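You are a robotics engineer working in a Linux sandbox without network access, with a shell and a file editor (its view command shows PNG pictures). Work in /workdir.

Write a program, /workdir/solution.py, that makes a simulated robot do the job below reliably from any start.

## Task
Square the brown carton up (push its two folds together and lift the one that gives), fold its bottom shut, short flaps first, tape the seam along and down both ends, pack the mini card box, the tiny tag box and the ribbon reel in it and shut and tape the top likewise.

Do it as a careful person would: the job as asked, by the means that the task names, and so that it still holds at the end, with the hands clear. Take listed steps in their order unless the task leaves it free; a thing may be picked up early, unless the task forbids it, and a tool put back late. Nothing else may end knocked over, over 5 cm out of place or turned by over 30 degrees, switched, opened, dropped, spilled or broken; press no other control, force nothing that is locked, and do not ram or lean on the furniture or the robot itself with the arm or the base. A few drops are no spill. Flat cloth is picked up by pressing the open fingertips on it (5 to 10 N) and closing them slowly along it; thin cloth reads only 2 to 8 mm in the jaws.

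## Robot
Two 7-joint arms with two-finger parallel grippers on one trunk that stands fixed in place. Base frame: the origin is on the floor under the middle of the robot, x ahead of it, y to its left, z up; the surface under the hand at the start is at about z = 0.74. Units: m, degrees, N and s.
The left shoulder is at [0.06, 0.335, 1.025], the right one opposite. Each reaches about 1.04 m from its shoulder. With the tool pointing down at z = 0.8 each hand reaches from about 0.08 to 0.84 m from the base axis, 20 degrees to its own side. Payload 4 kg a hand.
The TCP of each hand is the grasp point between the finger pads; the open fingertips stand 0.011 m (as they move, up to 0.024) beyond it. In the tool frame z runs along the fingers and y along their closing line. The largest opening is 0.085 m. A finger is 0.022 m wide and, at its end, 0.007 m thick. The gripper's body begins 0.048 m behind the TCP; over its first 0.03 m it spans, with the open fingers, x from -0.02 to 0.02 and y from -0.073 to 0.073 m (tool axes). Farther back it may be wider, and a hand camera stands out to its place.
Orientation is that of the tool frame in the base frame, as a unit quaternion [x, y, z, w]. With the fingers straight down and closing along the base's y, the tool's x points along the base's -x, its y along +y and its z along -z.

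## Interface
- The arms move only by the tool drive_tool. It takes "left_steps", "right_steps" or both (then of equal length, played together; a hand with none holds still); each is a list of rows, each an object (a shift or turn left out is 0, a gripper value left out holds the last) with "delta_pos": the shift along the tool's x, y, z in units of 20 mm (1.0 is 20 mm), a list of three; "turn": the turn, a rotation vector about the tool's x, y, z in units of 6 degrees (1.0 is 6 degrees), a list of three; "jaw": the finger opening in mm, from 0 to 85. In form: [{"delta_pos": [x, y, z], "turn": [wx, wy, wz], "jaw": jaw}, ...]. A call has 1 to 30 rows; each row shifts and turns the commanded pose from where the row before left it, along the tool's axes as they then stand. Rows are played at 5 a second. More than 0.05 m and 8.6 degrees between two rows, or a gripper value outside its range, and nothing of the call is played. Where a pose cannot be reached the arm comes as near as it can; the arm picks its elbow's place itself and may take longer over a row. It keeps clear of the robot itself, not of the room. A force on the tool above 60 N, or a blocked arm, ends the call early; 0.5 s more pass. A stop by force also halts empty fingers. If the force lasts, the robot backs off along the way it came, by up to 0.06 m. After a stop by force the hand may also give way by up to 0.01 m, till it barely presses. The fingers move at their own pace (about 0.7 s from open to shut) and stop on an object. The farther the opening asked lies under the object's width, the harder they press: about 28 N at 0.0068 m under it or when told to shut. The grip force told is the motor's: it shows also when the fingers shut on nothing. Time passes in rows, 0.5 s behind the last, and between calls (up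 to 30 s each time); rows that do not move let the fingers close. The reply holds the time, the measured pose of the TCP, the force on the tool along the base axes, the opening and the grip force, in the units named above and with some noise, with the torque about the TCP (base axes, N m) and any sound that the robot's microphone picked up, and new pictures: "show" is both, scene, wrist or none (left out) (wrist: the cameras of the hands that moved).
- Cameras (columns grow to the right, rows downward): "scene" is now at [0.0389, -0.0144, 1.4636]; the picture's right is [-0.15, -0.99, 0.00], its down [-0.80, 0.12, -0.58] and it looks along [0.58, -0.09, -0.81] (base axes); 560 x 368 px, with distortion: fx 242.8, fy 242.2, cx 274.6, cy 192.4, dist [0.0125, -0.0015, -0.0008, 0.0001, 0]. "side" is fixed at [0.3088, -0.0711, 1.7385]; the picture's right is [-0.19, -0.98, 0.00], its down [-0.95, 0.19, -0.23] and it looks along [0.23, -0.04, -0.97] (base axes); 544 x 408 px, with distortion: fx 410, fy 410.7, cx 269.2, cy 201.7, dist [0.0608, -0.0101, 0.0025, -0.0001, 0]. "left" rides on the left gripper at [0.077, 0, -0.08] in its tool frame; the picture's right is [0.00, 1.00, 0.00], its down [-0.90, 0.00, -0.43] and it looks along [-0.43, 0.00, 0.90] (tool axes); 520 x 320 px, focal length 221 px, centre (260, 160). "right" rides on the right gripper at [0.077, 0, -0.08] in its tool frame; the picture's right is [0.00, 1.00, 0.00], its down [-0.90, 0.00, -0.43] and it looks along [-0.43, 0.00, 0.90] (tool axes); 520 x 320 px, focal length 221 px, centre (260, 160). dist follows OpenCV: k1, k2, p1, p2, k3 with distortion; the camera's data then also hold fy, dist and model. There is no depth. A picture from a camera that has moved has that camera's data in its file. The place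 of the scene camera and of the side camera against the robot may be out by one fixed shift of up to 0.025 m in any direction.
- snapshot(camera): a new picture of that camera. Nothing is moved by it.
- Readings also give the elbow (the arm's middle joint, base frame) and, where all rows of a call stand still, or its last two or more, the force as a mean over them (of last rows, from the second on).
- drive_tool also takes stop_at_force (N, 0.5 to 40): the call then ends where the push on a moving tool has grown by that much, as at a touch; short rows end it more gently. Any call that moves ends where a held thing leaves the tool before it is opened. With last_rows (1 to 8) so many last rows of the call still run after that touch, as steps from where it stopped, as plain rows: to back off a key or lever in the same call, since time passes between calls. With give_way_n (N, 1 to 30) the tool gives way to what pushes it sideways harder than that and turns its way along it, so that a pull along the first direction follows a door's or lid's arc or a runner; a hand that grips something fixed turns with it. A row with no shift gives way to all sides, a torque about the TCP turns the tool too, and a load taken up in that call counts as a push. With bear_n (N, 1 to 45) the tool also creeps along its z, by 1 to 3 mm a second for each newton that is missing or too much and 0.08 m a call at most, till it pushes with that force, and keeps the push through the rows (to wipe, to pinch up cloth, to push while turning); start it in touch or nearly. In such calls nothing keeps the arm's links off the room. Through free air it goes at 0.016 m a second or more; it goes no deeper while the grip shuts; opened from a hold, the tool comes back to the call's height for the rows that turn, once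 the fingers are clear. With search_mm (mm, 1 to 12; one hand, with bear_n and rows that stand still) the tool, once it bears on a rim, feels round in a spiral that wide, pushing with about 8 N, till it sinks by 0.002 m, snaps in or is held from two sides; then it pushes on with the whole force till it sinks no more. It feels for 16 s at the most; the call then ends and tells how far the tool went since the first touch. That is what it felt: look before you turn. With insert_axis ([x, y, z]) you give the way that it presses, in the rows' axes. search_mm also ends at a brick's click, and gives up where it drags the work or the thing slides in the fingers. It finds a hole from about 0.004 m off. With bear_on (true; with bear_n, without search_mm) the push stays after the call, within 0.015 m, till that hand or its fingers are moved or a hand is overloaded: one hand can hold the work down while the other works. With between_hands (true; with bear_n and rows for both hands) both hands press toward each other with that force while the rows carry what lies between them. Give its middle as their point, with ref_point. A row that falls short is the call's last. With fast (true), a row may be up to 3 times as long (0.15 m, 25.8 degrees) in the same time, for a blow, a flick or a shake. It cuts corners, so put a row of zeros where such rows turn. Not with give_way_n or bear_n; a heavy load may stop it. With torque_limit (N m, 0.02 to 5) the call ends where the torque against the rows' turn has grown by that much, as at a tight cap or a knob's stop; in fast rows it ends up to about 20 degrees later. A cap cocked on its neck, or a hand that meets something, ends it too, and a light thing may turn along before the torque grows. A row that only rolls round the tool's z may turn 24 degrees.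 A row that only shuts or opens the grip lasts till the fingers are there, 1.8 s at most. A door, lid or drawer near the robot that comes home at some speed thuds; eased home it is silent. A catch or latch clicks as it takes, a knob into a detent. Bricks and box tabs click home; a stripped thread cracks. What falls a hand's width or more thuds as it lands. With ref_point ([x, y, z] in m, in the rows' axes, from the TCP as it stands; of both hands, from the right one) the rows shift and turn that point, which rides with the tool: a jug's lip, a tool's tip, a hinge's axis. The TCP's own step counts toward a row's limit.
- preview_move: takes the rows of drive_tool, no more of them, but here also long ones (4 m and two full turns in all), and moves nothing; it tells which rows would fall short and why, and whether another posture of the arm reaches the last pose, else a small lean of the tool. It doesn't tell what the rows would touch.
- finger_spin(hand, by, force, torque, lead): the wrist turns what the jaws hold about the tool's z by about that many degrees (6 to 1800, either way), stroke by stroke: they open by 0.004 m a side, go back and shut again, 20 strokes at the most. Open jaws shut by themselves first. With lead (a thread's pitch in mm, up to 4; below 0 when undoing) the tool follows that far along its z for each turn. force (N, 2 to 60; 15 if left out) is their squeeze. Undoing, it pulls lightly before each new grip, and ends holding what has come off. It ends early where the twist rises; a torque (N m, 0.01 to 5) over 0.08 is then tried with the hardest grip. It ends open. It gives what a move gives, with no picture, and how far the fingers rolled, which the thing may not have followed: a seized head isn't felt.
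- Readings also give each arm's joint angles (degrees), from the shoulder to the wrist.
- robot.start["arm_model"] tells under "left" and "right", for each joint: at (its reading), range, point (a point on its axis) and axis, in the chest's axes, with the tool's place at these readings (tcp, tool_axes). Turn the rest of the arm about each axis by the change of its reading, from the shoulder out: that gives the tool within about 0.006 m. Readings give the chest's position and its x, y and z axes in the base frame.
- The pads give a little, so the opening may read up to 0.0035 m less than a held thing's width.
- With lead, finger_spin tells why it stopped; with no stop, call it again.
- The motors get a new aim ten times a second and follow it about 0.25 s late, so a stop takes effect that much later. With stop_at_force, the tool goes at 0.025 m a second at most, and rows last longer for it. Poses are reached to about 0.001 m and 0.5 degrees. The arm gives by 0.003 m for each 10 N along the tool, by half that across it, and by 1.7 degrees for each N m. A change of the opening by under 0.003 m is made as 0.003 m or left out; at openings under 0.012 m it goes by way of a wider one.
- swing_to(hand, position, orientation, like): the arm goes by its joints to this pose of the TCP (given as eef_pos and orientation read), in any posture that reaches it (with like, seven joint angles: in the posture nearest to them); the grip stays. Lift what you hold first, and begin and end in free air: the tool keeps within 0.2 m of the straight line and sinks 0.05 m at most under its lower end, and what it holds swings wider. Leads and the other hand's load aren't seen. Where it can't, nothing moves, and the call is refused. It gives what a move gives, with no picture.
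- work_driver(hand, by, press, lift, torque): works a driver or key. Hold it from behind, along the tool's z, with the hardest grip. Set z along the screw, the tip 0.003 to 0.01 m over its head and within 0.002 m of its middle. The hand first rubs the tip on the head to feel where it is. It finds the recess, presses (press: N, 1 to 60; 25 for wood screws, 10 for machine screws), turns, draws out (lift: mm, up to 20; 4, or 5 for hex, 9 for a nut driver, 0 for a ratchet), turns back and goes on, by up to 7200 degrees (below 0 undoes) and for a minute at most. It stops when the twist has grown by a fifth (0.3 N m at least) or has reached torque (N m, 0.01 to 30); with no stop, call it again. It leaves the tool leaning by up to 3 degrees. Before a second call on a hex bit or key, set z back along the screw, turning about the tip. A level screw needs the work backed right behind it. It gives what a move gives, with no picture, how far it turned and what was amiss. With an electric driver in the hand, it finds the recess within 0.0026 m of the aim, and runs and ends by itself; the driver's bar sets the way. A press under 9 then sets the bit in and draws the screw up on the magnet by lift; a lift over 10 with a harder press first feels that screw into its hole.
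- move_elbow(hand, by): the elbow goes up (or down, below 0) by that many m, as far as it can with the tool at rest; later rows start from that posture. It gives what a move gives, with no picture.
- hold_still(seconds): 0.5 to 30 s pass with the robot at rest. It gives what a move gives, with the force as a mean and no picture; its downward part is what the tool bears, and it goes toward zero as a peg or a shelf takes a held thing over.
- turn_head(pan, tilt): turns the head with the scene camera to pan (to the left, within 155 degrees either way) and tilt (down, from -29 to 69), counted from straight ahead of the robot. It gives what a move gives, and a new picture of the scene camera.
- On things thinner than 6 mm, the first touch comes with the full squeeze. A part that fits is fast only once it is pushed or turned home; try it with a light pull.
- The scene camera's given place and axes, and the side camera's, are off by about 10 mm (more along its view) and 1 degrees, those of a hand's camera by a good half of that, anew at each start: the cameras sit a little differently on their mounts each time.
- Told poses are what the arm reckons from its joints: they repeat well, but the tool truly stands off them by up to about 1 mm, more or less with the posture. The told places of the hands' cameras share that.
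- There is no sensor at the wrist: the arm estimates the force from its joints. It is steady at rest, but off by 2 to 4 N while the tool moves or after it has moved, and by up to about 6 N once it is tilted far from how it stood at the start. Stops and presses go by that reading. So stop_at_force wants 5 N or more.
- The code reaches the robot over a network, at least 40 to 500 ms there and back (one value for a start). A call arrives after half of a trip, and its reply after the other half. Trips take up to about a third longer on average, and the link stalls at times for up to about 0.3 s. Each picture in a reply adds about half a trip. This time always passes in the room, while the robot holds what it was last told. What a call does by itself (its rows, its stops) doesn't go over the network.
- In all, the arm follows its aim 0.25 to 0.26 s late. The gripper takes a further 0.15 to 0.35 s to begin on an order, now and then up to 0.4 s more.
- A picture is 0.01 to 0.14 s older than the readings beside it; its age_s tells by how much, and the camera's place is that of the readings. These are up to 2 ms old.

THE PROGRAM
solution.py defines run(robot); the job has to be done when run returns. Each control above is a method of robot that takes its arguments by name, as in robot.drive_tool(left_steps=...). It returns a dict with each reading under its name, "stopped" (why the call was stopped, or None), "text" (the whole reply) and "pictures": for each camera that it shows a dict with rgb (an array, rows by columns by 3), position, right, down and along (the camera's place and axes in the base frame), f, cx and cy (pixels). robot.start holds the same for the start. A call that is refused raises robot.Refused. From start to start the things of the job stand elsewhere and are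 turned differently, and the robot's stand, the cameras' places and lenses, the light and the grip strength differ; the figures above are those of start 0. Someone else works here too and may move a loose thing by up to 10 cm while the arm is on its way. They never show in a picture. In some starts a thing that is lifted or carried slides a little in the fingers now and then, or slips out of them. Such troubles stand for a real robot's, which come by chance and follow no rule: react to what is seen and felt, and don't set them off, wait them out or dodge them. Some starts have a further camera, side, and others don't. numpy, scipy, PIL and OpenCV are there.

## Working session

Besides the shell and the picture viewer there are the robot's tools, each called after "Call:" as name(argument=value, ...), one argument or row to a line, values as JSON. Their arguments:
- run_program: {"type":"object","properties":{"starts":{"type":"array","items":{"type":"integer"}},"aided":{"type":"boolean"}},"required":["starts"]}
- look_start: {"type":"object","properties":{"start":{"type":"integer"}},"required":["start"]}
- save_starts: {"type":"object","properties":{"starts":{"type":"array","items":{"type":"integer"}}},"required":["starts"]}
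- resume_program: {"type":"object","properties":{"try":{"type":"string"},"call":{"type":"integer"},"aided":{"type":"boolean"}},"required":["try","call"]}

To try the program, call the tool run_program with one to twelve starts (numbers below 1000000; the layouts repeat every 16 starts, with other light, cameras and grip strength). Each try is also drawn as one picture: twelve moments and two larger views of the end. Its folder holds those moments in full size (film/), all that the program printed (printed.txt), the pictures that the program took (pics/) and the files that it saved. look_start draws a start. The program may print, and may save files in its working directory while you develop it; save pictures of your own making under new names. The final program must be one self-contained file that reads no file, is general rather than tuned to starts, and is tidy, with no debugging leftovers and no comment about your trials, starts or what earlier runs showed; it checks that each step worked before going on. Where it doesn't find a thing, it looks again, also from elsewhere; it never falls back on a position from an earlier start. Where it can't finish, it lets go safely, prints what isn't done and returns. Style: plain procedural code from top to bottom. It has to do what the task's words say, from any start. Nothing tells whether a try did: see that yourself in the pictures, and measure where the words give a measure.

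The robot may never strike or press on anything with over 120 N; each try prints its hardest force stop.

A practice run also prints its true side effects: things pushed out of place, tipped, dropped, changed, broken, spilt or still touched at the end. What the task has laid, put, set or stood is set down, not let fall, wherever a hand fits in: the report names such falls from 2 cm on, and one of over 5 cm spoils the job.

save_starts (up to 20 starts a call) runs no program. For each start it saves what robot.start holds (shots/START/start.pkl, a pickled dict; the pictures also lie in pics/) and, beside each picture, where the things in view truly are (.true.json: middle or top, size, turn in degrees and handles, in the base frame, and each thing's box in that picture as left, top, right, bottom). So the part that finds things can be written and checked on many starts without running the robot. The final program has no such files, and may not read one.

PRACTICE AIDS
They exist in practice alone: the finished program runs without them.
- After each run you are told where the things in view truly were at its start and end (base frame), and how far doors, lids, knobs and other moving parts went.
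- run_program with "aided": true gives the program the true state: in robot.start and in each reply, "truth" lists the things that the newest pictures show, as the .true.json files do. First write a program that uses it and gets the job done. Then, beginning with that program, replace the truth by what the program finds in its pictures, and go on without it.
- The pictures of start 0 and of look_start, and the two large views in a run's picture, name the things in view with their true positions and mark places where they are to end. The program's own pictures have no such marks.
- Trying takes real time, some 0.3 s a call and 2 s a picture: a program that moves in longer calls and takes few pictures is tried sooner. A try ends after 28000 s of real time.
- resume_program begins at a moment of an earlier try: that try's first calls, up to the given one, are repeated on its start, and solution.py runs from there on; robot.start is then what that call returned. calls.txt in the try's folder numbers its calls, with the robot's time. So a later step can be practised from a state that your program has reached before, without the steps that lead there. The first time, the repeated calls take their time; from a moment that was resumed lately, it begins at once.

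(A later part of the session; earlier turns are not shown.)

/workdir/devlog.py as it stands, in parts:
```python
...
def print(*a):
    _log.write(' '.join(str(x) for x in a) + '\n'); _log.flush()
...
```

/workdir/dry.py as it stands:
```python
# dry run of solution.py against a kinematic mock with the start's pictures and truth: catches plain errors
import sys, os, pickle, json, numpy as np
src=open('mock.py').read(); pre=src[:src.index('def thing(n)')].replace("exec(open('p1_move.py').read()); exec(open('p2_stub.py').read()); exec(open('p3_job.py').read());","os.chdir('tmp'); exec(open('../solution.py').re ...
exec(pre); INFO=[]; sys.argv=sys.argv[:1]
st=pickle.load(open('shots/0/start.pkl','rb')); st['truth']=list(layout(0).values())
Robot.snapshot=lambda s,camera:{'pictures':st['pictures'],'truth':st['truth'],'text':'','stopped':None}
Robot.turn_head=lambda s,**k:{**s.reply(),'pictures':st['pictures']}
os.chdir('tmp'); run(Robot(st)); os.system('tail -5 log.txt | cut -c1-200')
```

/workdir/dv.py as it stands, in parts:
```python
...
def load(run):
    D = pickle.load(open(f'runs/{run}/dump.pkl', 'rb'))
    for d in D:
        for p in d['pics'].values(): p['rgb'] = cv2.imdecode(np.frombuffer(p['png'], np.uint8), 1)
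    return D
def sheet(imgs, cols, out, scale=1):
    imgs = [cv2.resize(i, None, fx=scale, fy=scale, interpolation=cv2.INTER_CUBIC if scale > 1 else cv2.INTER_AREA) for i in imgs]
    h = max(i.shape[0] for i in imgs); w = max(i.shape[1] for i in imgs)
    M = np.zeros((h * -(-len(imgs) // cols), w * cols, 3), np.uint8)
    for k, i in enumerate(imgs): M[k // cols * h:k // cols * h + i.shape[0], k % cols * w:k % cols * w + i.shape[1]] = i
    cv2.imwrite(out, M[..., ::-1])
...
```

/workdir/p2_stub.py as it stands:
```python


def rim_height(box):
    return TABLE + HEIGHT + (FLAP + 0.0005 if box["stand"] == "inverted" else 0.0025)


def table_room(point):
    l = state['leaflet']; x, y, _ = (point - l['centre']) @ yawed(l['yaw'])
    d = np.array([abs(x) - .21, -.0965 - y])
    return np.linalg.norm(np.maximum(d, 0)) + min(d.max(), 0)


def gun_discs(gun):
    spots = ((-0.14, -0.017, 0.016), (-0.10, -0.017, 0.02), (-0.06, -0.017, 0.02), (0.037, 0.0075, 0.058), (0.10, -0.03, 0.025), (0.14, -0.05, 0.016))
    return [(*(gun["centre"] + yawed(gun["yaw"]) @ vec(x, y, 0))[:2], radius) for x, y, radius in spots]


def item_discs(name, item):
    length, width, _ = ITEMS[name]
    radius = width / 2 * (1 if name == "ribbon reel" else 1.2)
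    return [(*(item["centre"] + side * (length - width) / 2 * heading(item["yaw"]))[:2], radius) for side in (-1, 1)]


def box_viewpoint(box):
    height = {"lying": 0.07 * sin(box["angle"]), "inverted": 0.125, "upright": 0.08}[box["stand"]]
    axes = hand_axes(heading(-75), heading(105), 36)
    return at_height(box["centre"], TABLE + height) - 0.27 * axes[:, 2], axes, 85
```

Call:
run_program(
  starts=[101,102,103,104,105,110,115],
  aided=true,
)

```text
start 101: the program ran to its end; ended at 160 s after 70 calls; force stops 0; side effects: none; picture: runs/038_start101/film.png
truly, at the start (base frame, m): brown carton middle [0.559, -0.2, 0.742], turned -96.0 degrees; mini card box middle [0.574, 0.035, 0.756], turned 119.0 degrees; brown carton inside top [0.519, -0.195, 0.811], turned -96.0 degrees; tiny tag box middle [0.694, 0.056, 0.754], turned -52.0 degrees; ribbon reel middle [0.376, -0.049, 0.753], turned -87.0 degrees; brown carton back bottom flap middle [0.465, -0.325, 0.75], turned to 0.0 degrees (shut 90.0, open 0.0); brown carton back wall middle [0.545, -0.334, 0.75], turned to 178.0 degrees (shut 90.0, open 0.0); brown carton front bottom flap middle [0.479, -0.191, 0.742], turned to 0.0 degrees (shut 90.0, open 0.0); brown carton left bottom flap middle [0.486, -0.164, 0.748], turned to 0.0 degrees (shut 90.0, open 0.0); brown carton back top flap middle [0.624, -0.342, 0.75], turned to 0.0 degrees (shut 90.0, open 0.0); red tape gun middle [0.552, -0.499, 0.769], turned -16.0 degrees; brown carton left wall middle [0.562, -0.172, 0.748], turned to 2.0 degrees (shut 90.0, open 0.0); brown carton front top flap middle [0.638, -0.208, 0.742], turned to 0.0 degrees (shut 90.0, open 0.0); brown carton left top flap middle [0.637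, -0.18, 0.748], turned to 0.0 degrees (shut 90.0, open 0.0)
truly, at the end (base frame, m): mini card box middle [0.574, 0.035, 0.756], turned 119.0 degrees; brown carton inside top [0.519, -0.195, 0.811], turned -96.0 degrees; tiny tag box middle [0.694, 0.056, 0.754], turned -52.0 degrees; ribbon reel middle [0.376, -0.049, 0.753], turned -87.0 degrees; red tape gun middle [0.553, -0.499, 0.769], turned -16.0 degrees; brown carton right wall middle [0.542, -0.361, 0.744], turned to 2.0 degrees (shut 90.0, open 0.0); brown carton right bottom flap middle [0.466, -0.353, 0.744], turned to -0.0 degrees (shut 90.0, open 0.0); brown carton back wall middle [0.545, -0.334, 0.75], turned to 178.0 degrees (shut 90.0, open 0.0); brown carton right top flap middle [0.617, -0.369, 0.744], turned to -0.0 degrees (shut 90.0, open 0.0); brown carton back bottom flap middle [0.465, -0.325, 0.75], turned to 0.0 degrees (shut 90.0, open 0.0); brown carton back top flap middle [0.624, -0.342, 0.75], turned to 0.0 degrees (shut 90.0, open 0.0); brown carton front bottom flap middle [0.479, -0.191, 0.742], turned to 0.0 degrees (shut 90.0, open 0.0); brown carton front top flap middle [0.638, -0.208, 0.742], turned to 0.0 degrees (shut 90.0, open 0.0); brown carton left wall middle [0.562, -0.172, 0.748], turned to 2.0 degrees (shut 90.0, open 0.0); brown carton left bottom flap middle [0.486, -0.164, 0.748], turned to 0.0 degrees (shut 90.0, open 0.0); brown carton left top flap middle [0.637, -0.18, 0.748], turned to 0.0 degrees (shut 90.0, open 0.0)
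truly, parts that move: brown carton back bottom flap turns from 90 (shut) to 0 (open) degrees: 0 at the start, 0 to 0 on the way, 0 at the end; brown carton back wall turns from 90 (shut) to 0 (open) degrees: 178 at the start, 178 to 178 on the way, 178 at the end; brown carton front bottom flap turns from 90 (shut) to 0 (open) degrees: 0 at the start, 0 to 0 on the way, 0 at the end; brown carton left bottom flap turns from 90 (shut) to 0 (open) degrees: 0 at the start, 0 to 0 on the way, 0 at the end; brown carton back top flap turns from 90 (shut) to 0 (open) degrees: 0 at the start, 0 to 0 on the way, 0 at the end; brown carton left wall turns from 90 (shut) to 0 (open) degrees: 2 at the start, 2 to 2 on the way, 2 at the end; brown carton front top flap turns from 90 (shut) to 0 (open) degrees: 0 at the start, 0 to 0 on the way, 0 at the end; brown carton left top flap turns from 90 (shut) to 0 (open) degrees: 0 at the start, 0 to 0 on the way, 0 at the end

start 102: the program ran to its end; ended at 156 s after 64 calls; force stops 0; side effects: none; picture: runs/038_start102/film.png
truly, at the start (base frame, m): brown carton middle [0.523, -0.221, 0.742], turned -106.0 degrees; mini card box middle [0.501, 0.018, 0.756], turned 145.0 degrees; brown carton inside top [0.485, -0.21, 0.811], turned -106.0 degrees; tiny tag box middle [0.38, -0.046, 0.754], turned 50.0 degrees; ribbon reel middle [0.638, -0.084, 0.753], turned 81.0 degrees; brown carton back wall middle [0.486, -0.35, 0.75], turned to 178.0 degrees (shut 90.0, open 0.0); brown carton back top flap middle [0.563, -0.372, 0.75], turned to 0.0 degrees (shut 90.0, open 0.0); brown carton back bottom flap middle [0.409, -0.329, 0.75], turned to 0.0 degrees (shut 90.0, open 0.0); red tape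 gun middle [0.612, -0.534, 0.769], turned -2.0 degrees; brown carton front top flap middle [0.6, -0.243, 0.742], turned to 0.0 degrees (shut 90.0, open 0.0); brown carton left wall middle [0.531, -0.194, 0.748], turned to 2.0 degrees (shut 90.0, open 0.0); brown carton front bottom flap middle [0.446, -0.199, 0.742], turned to 0.0 degrees (shut 90.0, open 0.0); brown carton left top flap middle [0.604, -0.215, 0.748], turned to 0.0 degrees (shut 90.0, open 0.0); brown carton left bottom flap middle [0.457, -0.173, 0.748], turned to 0.0 degrees (shut 90.0, open 0.0); carton leaflet middle [0.868, -0.227, 0.873], turned -80.0 degrees
truly, at the end (base frame, m): brown carton middle [0.523, -0.221, 0.742], turned -106.0 degrees; mini card box middle [0.501, 0.018, 0.756], turned 145.0 degrees; brown carton inside top [0.485, -0.21, 0.811], turned -106.0 degrees; tiny tag box middle [0.38, -0.046, 0.754], turned 50.0 degrees; ribbon reel middle [0.638, -0.084, 0.753], turned 81.0 degrees; red tape gun middle [0.612, -0.534, 0.769], turned -2.0 degrees; brown carton right top flap middle [0.552, -0.398, 0.744], turned to -0.0 degrees (shut 90.0, open 0.0); brown carton back top flap middle [0.563, -0.372, 0.75], turned to 0.0 degrees (shut 90.0, open 0.0); brown carton back wall middle [0.486, -0.35, 0.75], turned to 178.0 degrees (shut 90.0, open 0.0); brown carton back bottom flap middle [0.409, -0.329, 0.75], turned to 0.0 degrees (shut 90.0, open 0.0); yellow t-shirt middle [0.714, -0.817, 0.777], its own corners (two of the hem, then the upper outer ends) [[0.728, -0.865, 0.745], [0.668, -0.848, 0.746], [0.627, -0.819, 0.745], [0.727, -0.782, 0.746]], the middle of its top edge [0.668, -0.835, 0.791], 18% lying open; t-shirt basket middle [0.702, -0.82, 0.772], turned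 0.0 degrees; brown carton front top flap middle [0.6, -0.243, 0.742], turned to 0.0 degrees (shut 90.0, open 0.0); brown carton left top flap middle [0.604, -0.215, 0.748], turned to 0.0 degrees (shut 90.0, open 0.0); brown carton left wall middle [0.531, -0.194, 0.748], turned to 2.0 degrees (shut 90.0, open 0.0); brown carton front bottom flap middle [0.446, -0.199, 0.742], turned to 0.0 degrees (shut 90.0, open 0.0)
truly, parts that move: brown carton back wall turns from 90 (shut) to 0 (open) degrees: 178 at the start, 178 to 178 on the way, 178 at the end; brown carton back top flap turns from 90 (shut) to 0 (open) degrees: 0 at the start, 0 to 0 on the way, 0 at the end; brown carton back bottom flap turns from 90 (shut) to 0 (open) degrees: 0 at the start, 0 to 0 on the way, 0 at the end; brown carton front top flap turns from 90 (shut) to 0 (open) degrees: 0 at the start, 0 to 0 on the way, 0 at the end; brown carton left wall turns from 90 (shut) to 0 (open) degrees: 2 at the start, 2 to 2 on the way, 2 at the end; brown carton front bottom flap turns from 90 (shut) to 0 (open) degrees: 0 at the start, 0 to 0 on the way, 0 at the end; brown carton left top flap turns from 90 (shut) to 0 (open) degrees: 0 at the start, 0 to 0 on the way, 0 at the end; brown carton left bottom flap turns from 90 (shut) to 0 (open) degrees: 0 at the start, 0 to 0 on the way, 0 at the end

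start 103: the program ran to its end; ended at 154 s after 62 calls; force stops 0; side effects: none; picture: runs/038_start103/film.png
truly, at the start (base frame, m): brown carton middle [0.41, -0.111, 0.742], turned -85.0 degrees; mini card box middle [0.454, 0.067, 0.756], turned 16.0 degrees; brown carton inside top [0.371, -0.114, 0.811], turned -85.0 degrees; tiny tag box middle [0.328, 0.102, 0.754], turned 166.0 degrees; ribbon reel middle [0.526, 0.162, 0.753], turned -142.0 degrees; brown carton back top flap middle [0.503, -0.237, 0.75], turned to 0.0 degrees (shut 90.0, open 0.0); brown carton back wall middle [0.423, -0.245, 0.75], turned to 178.0 degrees (shut 90.0, open 0.0); red tape gun middle [0.411, -0.478, 0.769], turned -19.0 degrees; brown carton back bottom flap middle [0.344, -0.252, 0.75], turned to 0.0 degrees (shut 90.0, open 0.0); brown carton front top flap middle [0.49, -0.103, 0.742], turned to 0.0 degrees (shut 90.0, open 0.0); carton leaflet middle [0.699, -0.041, 0.873], turned -94.0 degrees; brown carton left top flap middle [0.484, -0.076, 0.748], turned to 0.0 degrees (shut 90.0, open 0.0); brown carton left wall middle [0.408, -0.083, 0.748], turned to 2.0 degrees (shut 90.0, open 0.0); brown carton front bottom flap middle [0.331, -0.118, 0.742], turned to 0.0 degrees (shut 90.0, open 0.0); brown carton left bottom flap middle [0.332, -0.09, 0.748], turned to 0.0 degrees (shut 90.0, open 0.0)
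truly, at the end (base frame, m): brown carton middle [0.41, -0.111, 0.742], turned -85.0 degrees; mini card box middle [0.454, 0.067, 0.756], turned 16.0 degrees; brown carton inside top [0.371, -0.114, 0.811], turned -85.0 degrees; tiny tag box middle [0.328, 0.102, 0.754], turned 166.0 degrees; ribbon reel middle [0.526, 0.162, 0.753], turned -142.0 degrees; red tape gun middle [0.411, -0.478, 0.769], turned -19.0 degrees; brown carton right bottom flap middle [0.35, -0.28, 0.744], turned to -0.0 degrees (shut 90.0, open 0.0); brown carton right wall middle [0.426, -0.273, 0.744], turned to 2.0 degrees (shut 90.0, open 0.0); brown carton back bottom flap middle [0.344, -0.252, 0.75], turned to 0.0 degrees (shut 90.0, open 0.0); brown carton back wall middle [0.423, -0.245, 0.75], turned to 178.0 degrees (shut 90.0, open 0.0); brown carton right top flap middle [0.502, -0.265, 0.744], turned to -0.0 degrees (shut 90.0, open 0.0); brown carton back top flap middle [0.503, -0.237, 0.75], turned to 0.0 degrees (shut 90.0, open 0.0); t-shirt basket middle [0.602, -0.72, 0.772], turned 0.0 degrees; yellow t-shirt middle [0.614, -0.717, 0.777], its own corners (two of the hem, then the upper outer ends) [[0.628, -0.765, 0.745], [0.568, -0.748, 0.746], [0.527, -0.719, 0.745], [0.627, -0.682, 0.746]], the middle of its top edge [0.568, -0.735, 0.791], 18% lying open; brown carton front bottom flap middle [0.331, -0.118, 0.742], turned to 0.0 degrees (shut 90.0, open 0.0); brown carton left bottom flap middle [0.332, -0.09, 0.748], turned to 0.0 degrees (shut 90.0, open 0.0)
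truly, parts that move: brown carton back top flap turns from 90 (shut) to 0 (open) degrees: 0 at the start, 0 to 0 on the way, 0 at the end; brown carton back wall turns from 90 (shut) to 0 (open) degrees: 178 at the start, 178 to 178 on the way, 178 at the end; brown carton back bottom flap turns from 90 (shut) to 0 (open) degrees: 0 at the start, 0 to 0 on the way, 0 at the end; brown carton front top flap turns from 90 (shut) to 0 (open) degrees: 0 at the start, 0 to 0 on the way, 0 at the end; brown carton left top flap turns from 90 (shut) to 0 (open) degrees: 0 at the start, 0 to 0 on the way, 0 at the end; brown carton left wall turns from 90 (shut) to 0 (open) degrees: 2 at the start, 2 to 2 on the way, 2 at the end; brown carton front bottom flap turns from 90 (shut) to 0 (open) degrees: 0 at the start, 0 to 0 on the way, 0 at the end; brown carton left bottom flap turns from 90 (shut) to 0 (open) degrees: 0 at the start, 0 to 0 on the way, 0 at the end

start 104: the program ran to its end; ended at 159 s after 63 calls; force stops 0; side effects: none; picture: runs/038_start104/film.png
truly, at the start (base frame, m): brown carton middle [0.427, 0.005, 0.742], turned -97.0 degrees; mini card box middle [0.566, 0.169, 0.756], turned -73.0 degrees; brown carton inside top [0.388, 0.01, 0.811], turned -97.0 degrees; tiny tag box middle [0.295, 0.215, 0.754], turned 57.0 degrees; ribbon reel middle [0.29, 0.118, 0.753], turned -162.0 degrees; brown carton back top flap middle [0.49, -0.139, 0.75], turned to 0.0 degrees (shut 90.0, open 0.0); brown carton back wall middle [0.411, -0.129, 0.75], turned to 178.0 degrees (shut 90.0, open 0.0); red tape gun middle [0.497, -0.329, 0.769], turned 17.0 degrees; brown carton front top flap middle [0.506, -0.005,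 0.742], turned to 0.0 degrees (shut 90.0, open 0.0); brown carton left top flap middle [0.506, 0.023, 0.748], turned to 0.0 degrees (shut 90.0, open 0.0); brown carton back bottom flap middle [0.331, -0.12, 0.75], turned to 0.0 degrees (shut 90.0, open 0.0); brown carton left wall middle [0.43, 0.032, 0.748], turned to 2.0 degrees (shut 90.0, open 0.0); carton leaflet middle [0.82, -0.036, 0.873], turned -78.0 degrees; brown carton front bottom flap middle [0.347, 0.014, 0.742], turned to 0.0 degrees (shut 90.0, open 0.0); brown carton left bottom flap middle [0.355, 0.041, 0.748], turned to 0.0 degrees (shut 90.0, open 0.0)
truly, at the end (base frame, m): mini card box middle [0.566, 0.169, 0.756], turned -73.0 degrees; brown carton inside top [0.388, 0.01, 0.811], turned -97.0 degrees; tiny tag box middle [0.295, 0.215, 0.754], turned 57.0 degrees; ribbon reel middle [0.29, 0.118, 0.753], turned -162.0 degrees; red tape gun middle [0.499, -0.328, 0.769], turned 17.0 degrees; brown carton right top flap middle [0.483, -0.166, 0.744], turned to -0.0 degrees (shut 90.0, open 0.0); brown carton right wall middle [0.407, -0.157, 0.744], turned to 2.0 degrees (shut 90.0, open 0.0); brown carton back top flap middle [0.49, -0.139, 0.75], turned to 0.0 degrees (shut 90.0, open 0.0); brown carton back wall middle [0.411, -0.129, 0.75], turned to 178.0 degrees (shut 90.0, open 0.0); brown carton right bottom flap middle [0.332, -0.147, 0.744], turned to -0.0 degrees (shut 90.0, open 0.0); brown carton back bottom flap middle [0.331, -0.12, 0.75], turned to 0.0 degrees (shut 90.0, open 0.0); brown carton front top flap middle [0.506, -0.005, 0.742], turned to 0.0 degrees (shut 90.0, open 0.0); yellow t-shirt middle [0.664, -0.667, 0.777], its own corners (two of the hem, then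 the upper outer ends) [[0.678, -0.716, 0.745], [0.618, -0.698, 0.746], [0.577, -0.669, 0.745], [0.677, -0.632, 0.746]], the middle of its top edge [0.618, -0.685, 0.791], 18% lying open; t-shirt basket middle [0.652, -0.67, 0.772], turned 0.0 degrees; brown carton left top flap middle [0.506, 0.023, 0.748], turned to 0.0 degrees (shut 90.0, open 0.0); brown carton left wall middle [0.43, 0.032, 0.748], turned to 2.0 degrees (shut 90.0, open 0.0)
truly, parts that move: brown carton back top flap turns from 90 (shut) to 0 (open) degrees: 0 at the start, 0 to 0 on the way, 0 at the end; brown carton back wall turns from 90 (shut) to 0 (open) degrees: 178 at the start, 178 to 178 on the way, 178 at the end; brown carton front top flap turns from 90 (shut) to 0 (open) degrees: 0 at the start, 0 to 0 on the way, 0 at the end; brown carton left top flap turns from 90 (shut) to 0 (open) degrees: 0 at the start, 0 to 0 on the way, 0 at the end; brown carton back bottom flap turns from 90 (shut) to 0 (open) degrees: 0 at the start, 0 to 0 on the way, 0 at the end; brown carton left wall turns from 90 (shut) to 0 (open) degrees: 2 at the start, 2 to 2 on the way, 2 at the end; brown carton front bottom flap turns from 90 (shut) to 0 (open) degrees: 0 at the start, 0 to 0 on the way, 0 at the end; brown carton left bottom flap turns from 90 (shut) to 0 (open) degrees: 0 at the start, 0 to 0 on the way, 0 at the end

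start 105: the program ran to its end; ended at 118 s after 52 calls; force stops 0; side effects: none; picture: runs/038_start105/film.png
truly, at the start (base frame, m): brown carton middle [0.585, -0.118, 0.742], turned -74.0 degrees; mini card box middle [0.732, 0.092, 0.756], turned 111.0 degrees; brown carton inside top [0.547, -0.129, 0.811], turned -74.0 degrees; tiny tag box middle [0.433, 0.109, 0.754], turned 42.0 degrees; ribbon reel middle [0.613, 0.058, 0.753], turned 65.0 degrees; brown carton back bottom flap middle [0.545, -0.27, 0.75], turned to 0.0 degrees (shut 90.0, open 0.0); brown carton front bottom flap middle [0.508, -0.141, 0.742], turned to 0.0 degrees (shut 90.0, open 0.0); brown carton left bottom flap middle [0.504, -0.113, 0.748], turned to 0.0 degrees (shut 90.0, open 0.0); brown carton back wall middle [0.622, -0.248, 0.75], turned to 178.0 degrees (shut 90.0, open 0.0); brown carton left wall middle [0.577, -0.092, 0.748], turned to 2.0 degrees (shut 90.0, open 0.0); brown carton back top flap middle [0.699, -0.226, 0.75], turned to 0.0 degrees (shut 90.0, open 0.0); brown carton left top flap middle [0.65, -0.071, 0.748], turned to 0.0 degrees (shut 90.0, open 0.0); brown carton front top flap middle [0.662, -0.096, 0.742], turned to 0.0 degrees (shut 90.0, open 0.0); red tape gun middle [0.559, -0.508, 0.769], turned 15.0 degrees; carton leaflet middle [0.88, -0.256, 0.873], turned -92.0 degrees
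truly, at the end (base frame, m): brown carton middle [0.585, -0.118, 0.742], turned -74.0 degrees; mini card box middle [0.732, 0.092, 0.756], turned 111.0 degrees; brown carton inside top [0.547, -0.129, 0.811], turned -74.0 degrees; tiny tag box middle [0.433, 0.109, 0.754], turned 42.0 degrees; ribbon reel middle [0.613, 0.058, 0.753], turned 65.0 degrees; red tape gun middle [0.528, -0.558, 0.769], turned -28.0 degrees; brown carton back bottom flap middle [0.545, -0.27, 0.75], turned to 0.0 degrees (shut 90.0, open 0.0)
truly, parts that move: brown carton back bottom flap turns from 90 (shut) to 0 (open) degrees: 0 at the start, 0 to 0 on the way, 0 at the end; brown carton front bottom flap turns from 90 (shut) to 0 (open) degrees: 0 at the start, 0 to 0 on the way, 0 at the end; brown carton left bottom flap turns from 90 (shut) to 0 (open) degrees: 0 at the start, 0 to 0 on the way, 0 at the end; brown carton back wall turns from 90 (shut) to 0 (open) degrees: 178 at the start, 178 to 178 on the way, 178 at the end; brown carton left wall turns from 90 (shut) to 0 (open) degrees: 2 at the start, 2 to 2 on the way, 2 at the end; brown carton back top flap turns from 90 (shut) to 0 (open) degrees: 0 at the start, 0 to 0 on the way, 0 at the end; brown carton left top flap turns from 90 (shut) to 0 (open) degrees: 0 at the start, 0 to 0 on the way, 0 at the end; brown carton front top flap turns from 90 (shut) to 0 (open) degrees: 0 at the start, 0 to 0 on the way, 0 at the end

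start 110: the program ran to its end; ended at 142 s after 62 calls; force stops 0; side effects: none; picture: runs/038_start110/film.png
truly, at the start (base frame, m): brown carton middle [0.431, -0.161, 0.742], turned -21.0 degrees; mini card box middle [0.616, 0.067, 0.756], turned 98.0 degrees; brown carton inside top [0.417, -0.198, 0.811], turned -21.0 degrees; tiny tag box middle [0.343, 0.062, 0.754], turned -54.0 degrees; ribbon reel middle [0.451, 0.032, 0.753], turned 25.0 degrees; brown carton left top flap middle [0.433, -0.08, 0.748], turned to 0.0 degrees (shut 90.0, open 0.0); brown carton front top flap middle [0.46, -0.087, 0.742], turned to 0.0 degrees (shut 90.0, open 0.0); brown carton back top flap middle [0.586, -0.136, 0.75], turned to 0.0 degrees (shut 90.0, open 0.0); brown carton back bottom flap middle [0.528, -0.285, 0.75], turned to 0.0 degrees (shut 90.0, open 0.0); brown carton left wall middle [0.405, -0.151, 0.748], turned to 2.0 degrees (shut 90.0, open 0.0); brown carton front bottom flap middle [0.402, -0.236, 0.742], turned to 0.0 degrees (shut 90.0, open 0.0); brown carton left bottom flap middle [0.378, -0.222, 0.748], turned to 0.0 degrees (shut 90.0, open 0.0); brown carton back wall middle [0.557, -0.21, 0.75], turned to 178.0 degrees (shut 90.0, open 0.0); red tape gun middle [0.51, -0.546, 0.769], turned 8.0 degrees; carton leaflet middle [0.792, -0.284, 0.873], turned -87.0 degrees
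truly, at the end (base frame, m): brown carton middle [0.431, -0.161, 0.742], turned -21.0 degrees; mini card box middle [0.616, 0.067, 0.756], turned 98.0 degrees; brown carton inside top [0.417, -0.198, 0.811], turned -21.0 degrees; tiny tag box middle [0.343, 0.062, 0.754], turned -54.0 degrees; ribbon reel middle [0.451, 0.032, 0.753], turned 25.0 degrees; red tape gun middle [0.51, -0.546, 0.769], turned 8.0 degrees; brown carton back bottom flap middle [0.528, -0.285, 0.75], turned to 0.0 degrees (shut 90.0, open 0.0); brown carton right bottom flap middle [0.555, -0.291, 0.744], turned to -0.0 degrees (shut 90.0, open 0.0); yellow t-shirt middle [0.664, -0.817, 0.777], its own corners (two of the hem, then the upper outer ends) [[0.678, -0.865, 0.745], [0.618, -0.848, 0.746], [0.577, -0.819, 0.745], [0.677, -0.782, 0.746]], the middle of its top edge [0.618, -0.835, 0.791], 18% lying open; t-shirt basket middle [0.652, -0.82, 0.772], turned 0.0 degrees; brown carton front bottom flap middle [0.402, -0.236, 0.742], turned to 0.0 degrees (shut 90.0, open 0.0); brown carton left bottom flap middle [0.378, -0.222, 0.748], turned to 0.0 degrees (shut 90.0, open 0.0); brown carton back wall middle [0.557, -0.21, 0.75], turned to 178.0 degrees (shut 90.0, open 0.0); carton leaflet middle [0.792, -0.284, 0.873], turned -87.0 degrees; brown carton left wall middle [0.405, -0.151, 0.748], turned to 2.0 degrees (shut 90.0, open 0.0)
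truly, parts that move: brown carton left top flap turns from 90 (shut) to 0 (open) degrees: 0 at the start, 0 to 0 on the way, 0 at the end; brown carton front top flap turns from 90 (shut) to 0 (open) degrees: 0 at the start, 0 to 0 on the way, 0 at the end; brown carton back top flap turns from 90 (shut) to 0 (open) degrees: 0 at the start, 0 to 0 on the way, 0 at the end; brown carton back bottom flap turns from 90 (shut) to 0 (open) degrees: 0 at the start, 0 to 0 on the way, 0 at the end; brown carton left wall turns from 90 (shut) to 0 (open) degrees: 2 at the start, 2 to 2 on the way, 2 at the end; brown carton front bottom flap turns from 90 (shut) to 0 (open) degrees: 0 at the start, 0 to 0 on the way, 0 at the end; brown carton left bottom flap turns from 90 (shut) to 0 (open) degrees: 0 at the start, 0 to 0 on the way, 0 at the end; brown carton back wall turns from 90 (shut) to 0 (open) degrees: 178 at the start, 178 to 178 on the way, 178 at the end

start 115: the program ran to its end; ended at 143 s after 62 calls; force stops 0; side effects: none; picture: runs/038_start115/film.png
truly, at the start (base frame, m): brown carton middle [0.522, -0.14, 0.742], turned -103.0 degrees; mini card box middle [0.583, 0.125, 0.756], turned -124.0 degrees; brown carton inside top [0.483, -0.132, 0.811], turned -103.0 degrees; tiny tag box middle [0.589, 0.014, 0.754], turned 173.0 degrees; ribbon reel middle [0.68, 0.147, 0.753], turned 22.0 degrees; brown carton back bottom flap middle [0.414, -0.254, 0.75], turned to 0.0 degrees (shut 90.0, open 0.0); brown carton front bottom flap middle [0.444, -0.122, 0.742], turned to 0.0 degrees (shut 90.0, open 0.0); brown carton left bottom flap middle [0.454, -0.096, 0.748], turned to 0.0 degrees (shut 90.0, open 0.0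); brown carton back wall middle [0.492, -0.272, 0.75], turned to 178.0 degrees (shut 90.0, open 0.0); brown carton left wall middle [0.528, -0.113, 0.748], turned to 2.0 degrees (shut 90.0, open 0.0); brown carton left top flap middle [0.602, -0.13, 0.748], turned to 0.0 degrees (shut 90.0, open 0.0); brown carton back top flap middle [0.57, -0.29, 0.75], turned to 0.0 degrees (shut 90.0, open 0.0); brown carton front top flap middle [0.6, -0.158, 0.742], turned to 0.0 degrees (shut 90.0, open 0.0); red tape gun middle [0.511, -0.479, 0.769], turned 0.0 degrees
truly, at the end (base frame, m): brown carton middle [0.522, -0.14, 0.742], turned -103.0 degrees; mini card box middle [0.583, 0.125, 0.756], turned -124.0 degrees; brown carton inside top [0.483, -0.132, 0.811], turned -103.0 degrees; tiny tag box middle [0.589, 0.014, 0.754], turned 173.0 degrees; ribbon reel middle [0.68, 0.147, 0.753], turned 22.0 degrees; red tape gun middle [0.512, -0.478, 0.769], turned 0.0 degrees; brown carton right wall middle [0.486, -0.299, 0.744], turned to 2.0 degrees (shut 90.0, open 0.0); brown carton right top flap middle [0.56, -0.316, 0.744], turned to -0.0 degrees (shut 90.0, open 0.0); brown carton back wall middle [0.492, -0.272, 0.75], turned to 178.0 degrees (shut 90.0, open 0.0); brown carton right bottom flap middle [0.411, -0.282, 0.744], turned to -0.0 degrees (shut 90.0, open 0.0); brown carton back top flap middle [0.57, -0.29, 0.75], turned to 0.0 degrees (shut 90.0, open 0.0); brown carton back bottom flap middle [0.414, -0.254, 0.75], turned to 0.0 degrees (shut 90.0, open 0.0); t-shirt basket middle [0.702, -0.77, 0.772], turned 0.0 degrees; yellow t-shirt middle [0.714, -0.767, 0.777], its own corners (two of the hem, then the upper outer ends) [[0.728, -0.815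, 0.745], [0.668, -0.798, 0.746], [0.627, -0.769, 0.745], [0.727, -0.732, 0.746]], the middle of its top edge [0.668, -0.785, 0.791], 18% lying open; brown carton front top flap middle [0.6, -0.158, 0.742], turned to 0.0 degrees (shut 90.0, open 0.0); brown carton front bottom flap middle [0.444, -0.122, 0.742], turned to 0.0 degrees (shut 90.0, open 0.0)
truly, parts that move: brown carton back bottom flap turns from 90 (shut) to 0 (open) degrees: 0 at the start, 0 to 0 on the way, 0 at the end; brown carton front bottom flap turns from 90 (shut) to 0 (open) degrees: 0 at the start, 0 to 0 on the way, 0 at the end; brown carton left bottom flap turns from 90 (shut) to 0 (open) degrees: 0 at the start, 0 to 0 on the way, 0 at the end; brown carton back wall turns from 90 (shut) to 0 (open) degrees: 178 at the start, 178 to 178 on the way, 178 at the end; brown carton left wall turns from 90 (shut) to 0 (open) degrees: 2 at the start, 2 to 2 on the way, 2 at the end; brown carton left top flap turns from 90 (shut) to 0 (open) degrees: 0 at the start, 0 to 0 on the way, 0 at the end; brown carton back top flap turns from 90 (shut) to 0 (open) degrees: 0 at the start, 0 to 0 on the way, 0 at the end; brown carton front top flap turns from 90 (shut) to 0 (open) degrees: 0 at the start, 0 to 0 on the way, 0 at the end
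```

```bash
cd /workdir; for d in runs/038_*; do echo $d; grep -E 'GRIP|held|ERROR|Trouble|STOPPED|END' $d/log.txt | cut -c1-110; done
```

```text
runs/038_start101
>> #57 held [-0.0531 -0.0164 -0.0041] rot [ 0.4 36.8 -0.8] roller [ 0.394 -0.304  0.961]
>> #60 held [-0.054  -0.016  -0.0043] rot [-0.3 36.9 -0.4] roller [ 0.394 -0.303  0.961]
>> #63 held [-0.0544 -0.0164 -0.004 ] rot [ 0.4 37.  -0.5] roller [ 0.396 -0.304  0.961]
>> GRIP 17.4 22.7 22.0
>> END real 185 s card [0.574, 0.035, 0.756] y119 t0 | tag [0.694, 0.056, 0.754] y-52 t0 | reel [0.376, -0.049
runs/038_start102
>> #51 held [-0.0523 -0.0167 -0.001 ] rot [-0.9 43.3  0.3] roller [ 0.398 -0.285  0.977]
>> #54 held [-0.0518 -0.0163 -0.001 ] rot [-0.2 42.9  0.2] roller [ 0.399 -0.286  0.977]
>> #57 held [-0.0523 -0.0166 -0.0004] rot [-0.4 43.  -0.1] roller [ 0.399 -0.286  0.978]
>> GRIP 18.1 23.3 22.1
>> END real 183 s card [0.501, 0.018, 0.756] y145 t0 | tag [0.38, -0.046, 0.754] y50 t0 | reel [0.638, -0.084,
runs/038_start103
>> #55 held [-0.0404 -0.0169  0.0037] rot [-0.4  0.2  0.3] roller [ 0.388 -0.413  0.938]
>> GRIP 33.9 42.2 22.1
>> END real 150 s card [0.454, 0.067, 0.756] y16 t0 | tag [0.328, 0.102, 0.754] y166 t0 | reel [0.526, 0.162, 
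runs/038_start104
>> #52 held [-0.0454 -0.0173  0.0004] rot [ 0.2 10.8 -0.1] roller [ 0.39  -0.381  0.937]
>> #55 held [-0.0448 -0.0172  0.0013] rot [0.5 9.8 0.1] roller [ 0.39  -0.384  0.937]
>> GRIP 20.1 27.1 22.1
>> END real 168 s card [0.566, 0.169, 0.756] y-73 t0 | tag [0.295, 0.215, 0.754] y57 t0 | reel [0.29, 0.118, 0
runs/038_start105
>> ERROR Traceback (most recent call last):
    raise Trouble("the gun slipped out of the fingers")
<run_path>.Trouble: the gun slipped out of the fingers
>> END real 129 s card [0.732, 0.092, 0.756] y111 t0 | tag [0.433, 0.109, 0.754] y42 t0 | reel [0.613, 0.058, 
runs/038_start110
>> #54 held [-0.039  -0.0171  0.0048] rot [-0.3  2.   0.1] roller [ 0.389 -0.407  0.939]
>> GRIP 27.2 33.8 22.0
>> END real 150 s card [0.616, 0.067, 0.756] y98 t0 | tag [0.343, 0.062, 0.754] y-54 t0 | reel [0.451, 0.032, 
runs/038_start115
>> #55 held [-0.0409 -0.0175  0.0031] rot [-1.3  2.6  0.1] roller [ 0.389 -0.407  0.937]
>> GRIP 25.6 32.2 22.1
>> END real 150 s card [0.583, 0.125, 0.756] y-124 t0 | tag [0.589, 0.014, 0.754] y173 t0 | reel [0.68, 0.147,
```

```bash
cd /workdir
grep -E 'take_gun|STOP|TEXT' runs/038_start105/log.txt | sed -E 's/  +/ /g; s/\[ /[/g' | cut -c1-170 | tail -12;  grep -E 'take_gun' runs/038_start101/log.txt | sed -E 's/ q \[.*//; s/  +/ /g; s/\[ /[/g' | cut -c1-170 | tail -11; ls runs/038_start105/film; sed -n '44,53p' runs/038_start105/calls.txt
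```

```text
 #42 t91 take_gun.find_gun.reach:331 r [0.504 -0.488 0.962] e [1 1 0] 0.1 F [-1 1 0] T [-0.1 -0.1 -0. ] g85.3 q [-48 20 -37 106 20 42 -18]
 #44 t95 take_gun.reach:331 r [0.524 -0.534 0.842] e [0 1 0] 0.2 F [-1 1 0] T [-0.1 -0.2 0. ] g50.4 q [-46 46 -39 90 32 56 13]
 #45 t99 .take_gun:708 r [0.525 -0.534 0.772] e [0 0 0] 0.2 F [0 0 0] T [0. -0. 0.1] g50.4 q [-44 51 -34 92 36 48 10]
 #46 t100 take_gun.set_jaws:284 r [0.524 -0.534 0.772] e [0 0 0] 0.2 F [-1 0 2] T [0. 0.2 0.1] g22.1 q [-44 51 -34 92 36 48 10]
 #48 t104 .take_gun:715 r [0.524 -0.535 0.892] e [0 0 0] 0.1 F [-2 0 -4] T [-0.2 0.1 -0.1] g22.1 q [-47 42 -40 86 29 63 16]
 #50 t113 .take_gun:716 r [0.42 -0.42 1.12] e [0 0 0] 0.2 F [-2 3 -2] T [0.3 -0.2 -0.4] g0.0 q [-68 47 -30 88 -47 108 -49]
 #51 t115 .take_gun:718 r [0.42 -0.42 1.121] e [0 0 1] 0.3 F [-5 3 1] T [0.1 0.6 -0.6] g0.0 q [-72 84 -51 101 -56 103 -42]
 #52 t118 .take_gun:719 r [0.42 -0.421 1.12 ] e [0 -1 0] 0.2 F [0 1 1] T [-0. 0. -0.2] g0.0 q [-76 53 -46 88 -41 100 -57]
 take_gun()
 File "solution.py", line 721, in take_gun
 #48 t110 take_gun.reach:331 r [0.509 -0.504 0.842] e [1 0 0] 0.4 F [0 -2 1] T [0.2 -0. 0. ] g50.5
 #49 t113 .take_gun:708 r [0.508 -0.504 0.771] e [0 0 -1] 0.4 F [-1 -1 2] T [0.2 -0.2 0.2] g49.9
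 #50 t115 take_gun.set_jaws:284 r [0.508 -0.504 0.772] e [-1 0 0] 0.3 F [-2 -2 3] T [0.2 -0.2 0.2] g22.0
 #52 t119 .take_gun:715 r [0.508 -0.504 0.891] e [-1 0 -1] 0.4 F [-2 -2 -5] T [0.3 0.1 -0. ] g22.0
 #54 t127 .take_gun:716 r [0.42 -0.42 1.12] e [0 0 0] 0.3 F [5 2 -4] T [-0.2 0.1 0.7] g22.0
 #55 t130 .take_gun:718 r [0.42 -0.42 1.119] e [0 0 -1] 0.3 F [6 0 -4] T [-0.2 -0.6 0.6] g22.0
 #56 t132 .take_gun:719 r [0.42 -0.42 1.119] e [0 0 -1] 0.2 F [4 3 -4] T [-0.1 0.1 0.7] g22.0
 #58 t135 .take_gun:718 r [0.42 -0.42 1.119] e [0 0 -1] 0.5 F [5 0 -4] T [-0.1 -0.5 0.4] g22.0
 #59 t138 .take_gun:719 r [0.42 -0.42 1.12] e [0 0 0] 0.2 F [4 2 -7] T [0.2 0. 0.7] g22.0
 #61 t141 .take_gun:718 r [0.42 -0.42 1.12] e [0 0 0] 0.5 F [4 0 -2] T [-0.4 -0.4 0.3] g22.0
 #62 t144 .take_gun:719 r [0.42 -0.421 1.12 ] e [0 -1 0] 0.2 F [6 3 -6] T [-0. 0. 0.8] g22.0
00_0s.png
01_12s.png
02_15s.png
03_26s.png
04_41s.png
05_55s.png
06_62s.png
07_68s.png
08_82s.png
09_95s.png
10_107s.png
11_118s.png
44 95.3 s drive_tool
45 98.7 s drive_tool
46 100.1 s drive_tool
47 101.2 s hold_still
48 104.2 s drive_tool
49 106.9 s drive_tool
50 112.8 s drive_tool
51 115.2 s drive_tool
52 117.6 s drive_tool
```

```bash
cd /workdir && python3 - <<'E'
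import cv2, dv
ims=[cv2.imread('runs/038_start105/film/10_107s.png')[...,::-1]]
for r,k in (('038_start101',-2),('038_start103',-2)):
    D=dv.load(r); ims.append([d for d in D if d['tag']=='held'][-1]['pics']['right']['rgb'])
ims.append([d for d in dv.load('038_start105') if d['tag']=='gun'][-1]['pics']['right']['rgb'])
print([i.shape for i in ims]); dv.sheet(ims,2,'tmp/v.png',1.3)
E
```

```text
[(400, 640, 3), (320, 520, 3), (320, 520, 3), (320, 520, 3)]
```

View /workdir/tmp/v.png

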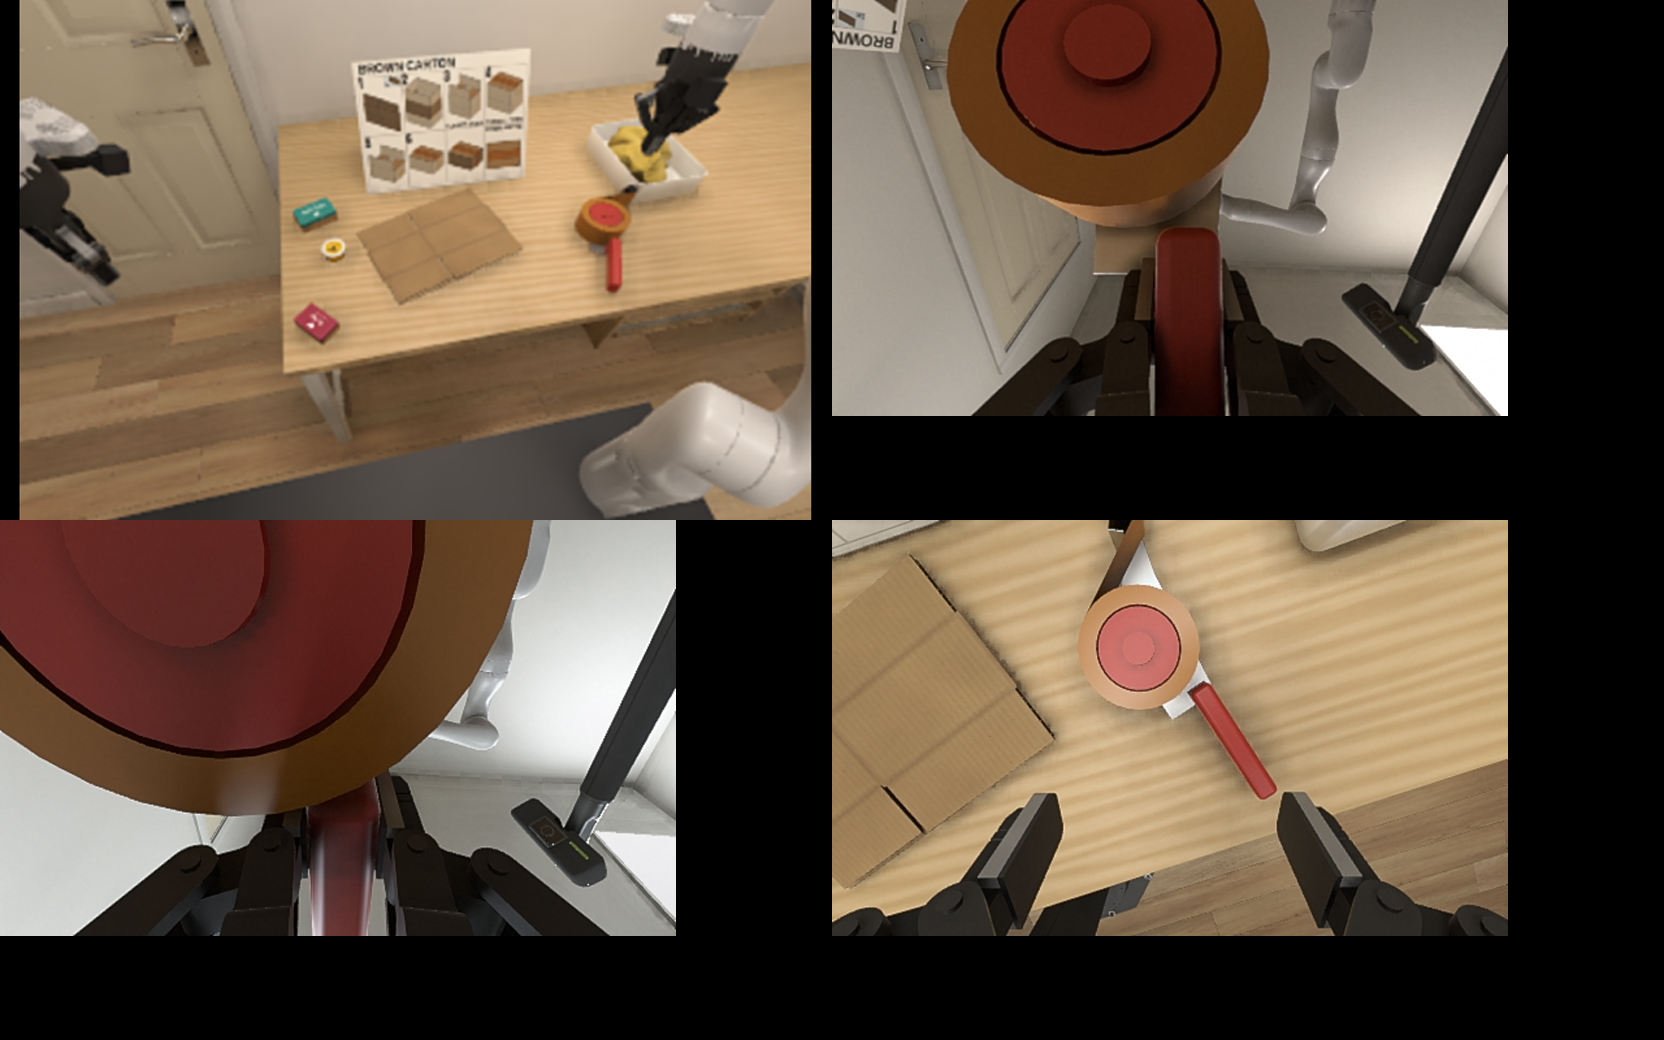

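```bash
cd /workdir && for r in 026_start0 034_start0 033_start0; do echo == $r; grep -E ' g2[3-9]\.[0-9]| g3[0-9]\.|gap' runs/$r/log.txt | grep -vE ' l \[' | sed -E 's/ q \[.*//; s/  +/ /g; s/\[ /[/g' | cut -c1-170 | head -8; done; grep -E '^>> (far|over|cor|up)' runs/034_start0/log.txt | cut -c1-140 | head -14; cat gun0.py | head -30
```

```text
== 026_start0
>> GUN roller [0.4805 -0.2583 0.9128] tcp in gun [-0.0452 -0.017 0.0016] rot [0.9 11.5 -1. ] res 1.6 gap 0.022
 t347.1 left [0.4029 -0.107 0.9803] err [-0.5 -0.5 -4.7] 0.4 F [1.9, -2.6, 2.4] gap 0.044
 t353.0 left [0.551 -0.1484 0.9686] err [-0.2 0.7 -5.2] 0.5 F [1.7, -1.2, 3.3] gap 0.0
 t359.0 right [0.316 -0.2629 1.0699] err [0.3 -0.7 -3.2] 1.0 F [2.7, 3.5, 1.3] gap 0.0224
>> GUN roller [0.42 -0.2677 0.9143] tcp in gun [-0.0427 -0.0172 0.0025] rot [0.3 8.1 2.1] res 0.8 gap 0.0224
 t362.0 left [0.5525 -0.199 0.9219] err [-0.5 0.1 5.1] 0.6 F [-0.4, -0.4, 18.1] gap 0.0
>> GUN roller [0.4189 -0.2706 0.9129] tcp in gun [-0.0431 -0.017 0.0017] rot [-0.5 7.7 1.4] res 2.1 gap 0.0224
 t367.0 right [0.2473 -0.2654 1.0313] err [-0.6 -0.8 -2.8] 2.1 F [1.1, 3.5, 5.5] gap 0.0228
== 034_start0
 #163 t496 stage.lay_tape:748 r [0.53 -0.172 1.101] e [-1 1 5] 1.7 F [4 4 11] T [0.2 -1. 0.1] g34.0
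== 033_start0

ROLLER = V(0.1415, -0.0505, 0)
def gun_grasp(u=-0.04, tau=0):
    # tool pose in the gun frame with origin at the roller
    return V(u, -0.017, 0.003) - ROLLER, rz(180) @ ry(tau) @ DOWN
def gun_pose(p, travel, phi):
    X = rz(travel)[:, 0]; Z = V(0, 0, 1)
    c, s = np.cos(np.radians(phi)), np.sin(np.radians(phi))
    u = -Z * c + X * s; v = -X * c - Z * s
    G = np.column_stack([u, v, np.cross(u, v)])
    return (p + G @ S['gp'], G @ S['gR'])
def pick_gun(u=-0.04, tau=0):
    g = S['truth']['red tape gun']; G = rz(g['yaw'])
    S['gp'], S['gR'] = gun_grasp(u, tau)
    p = V(*g['centre']) + G @ (ROLLER + S['gp']); R = G @ S['gR']
    up = V(0, 0, 1)
    go(right=[(p + 0.2 * up, rz(-90) @ DOWN, 45), (p + 0.1 * up, R), (p, R)])
    go(right=[(p, R, 0)]); wait(0.5)
    go(right=[(p + 0.05 * up, R)], step=0.01, show='wrist'); tr()
    return p, R
def gun_true():
    from scipy.optimize import least_squares
    g = S['truth']['red tape gun']; p, R = pose('right')
    c = V(*g['centre']); hd = V(*g['handles'][0])
    def res(x):
        G = R @ Rot.from_rotvec(x).as_matrix() @ gun_grasp(0, 30)[1].T
        return np.r_[(G @ V(-0.0928, -0.017, 0) - (hd - c)) / 0.0005, (np.degrees(np.arccos(G[2, 2])) - g['tilt']) / 0.4,
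            ((np.degrees(np.arctan2(G[1, 0], G[0, 0])) - g['yaw'] + 180) % 360 - 180) / 0.4 * np.hypot(G[0, 0], G[1, 0])]
    s = least_squares(res, np.zeros(3))
    G = R @ Rot.from_rotvec(s.x).as_matrix() @ gun_grasp(0, 30)[1].T
```

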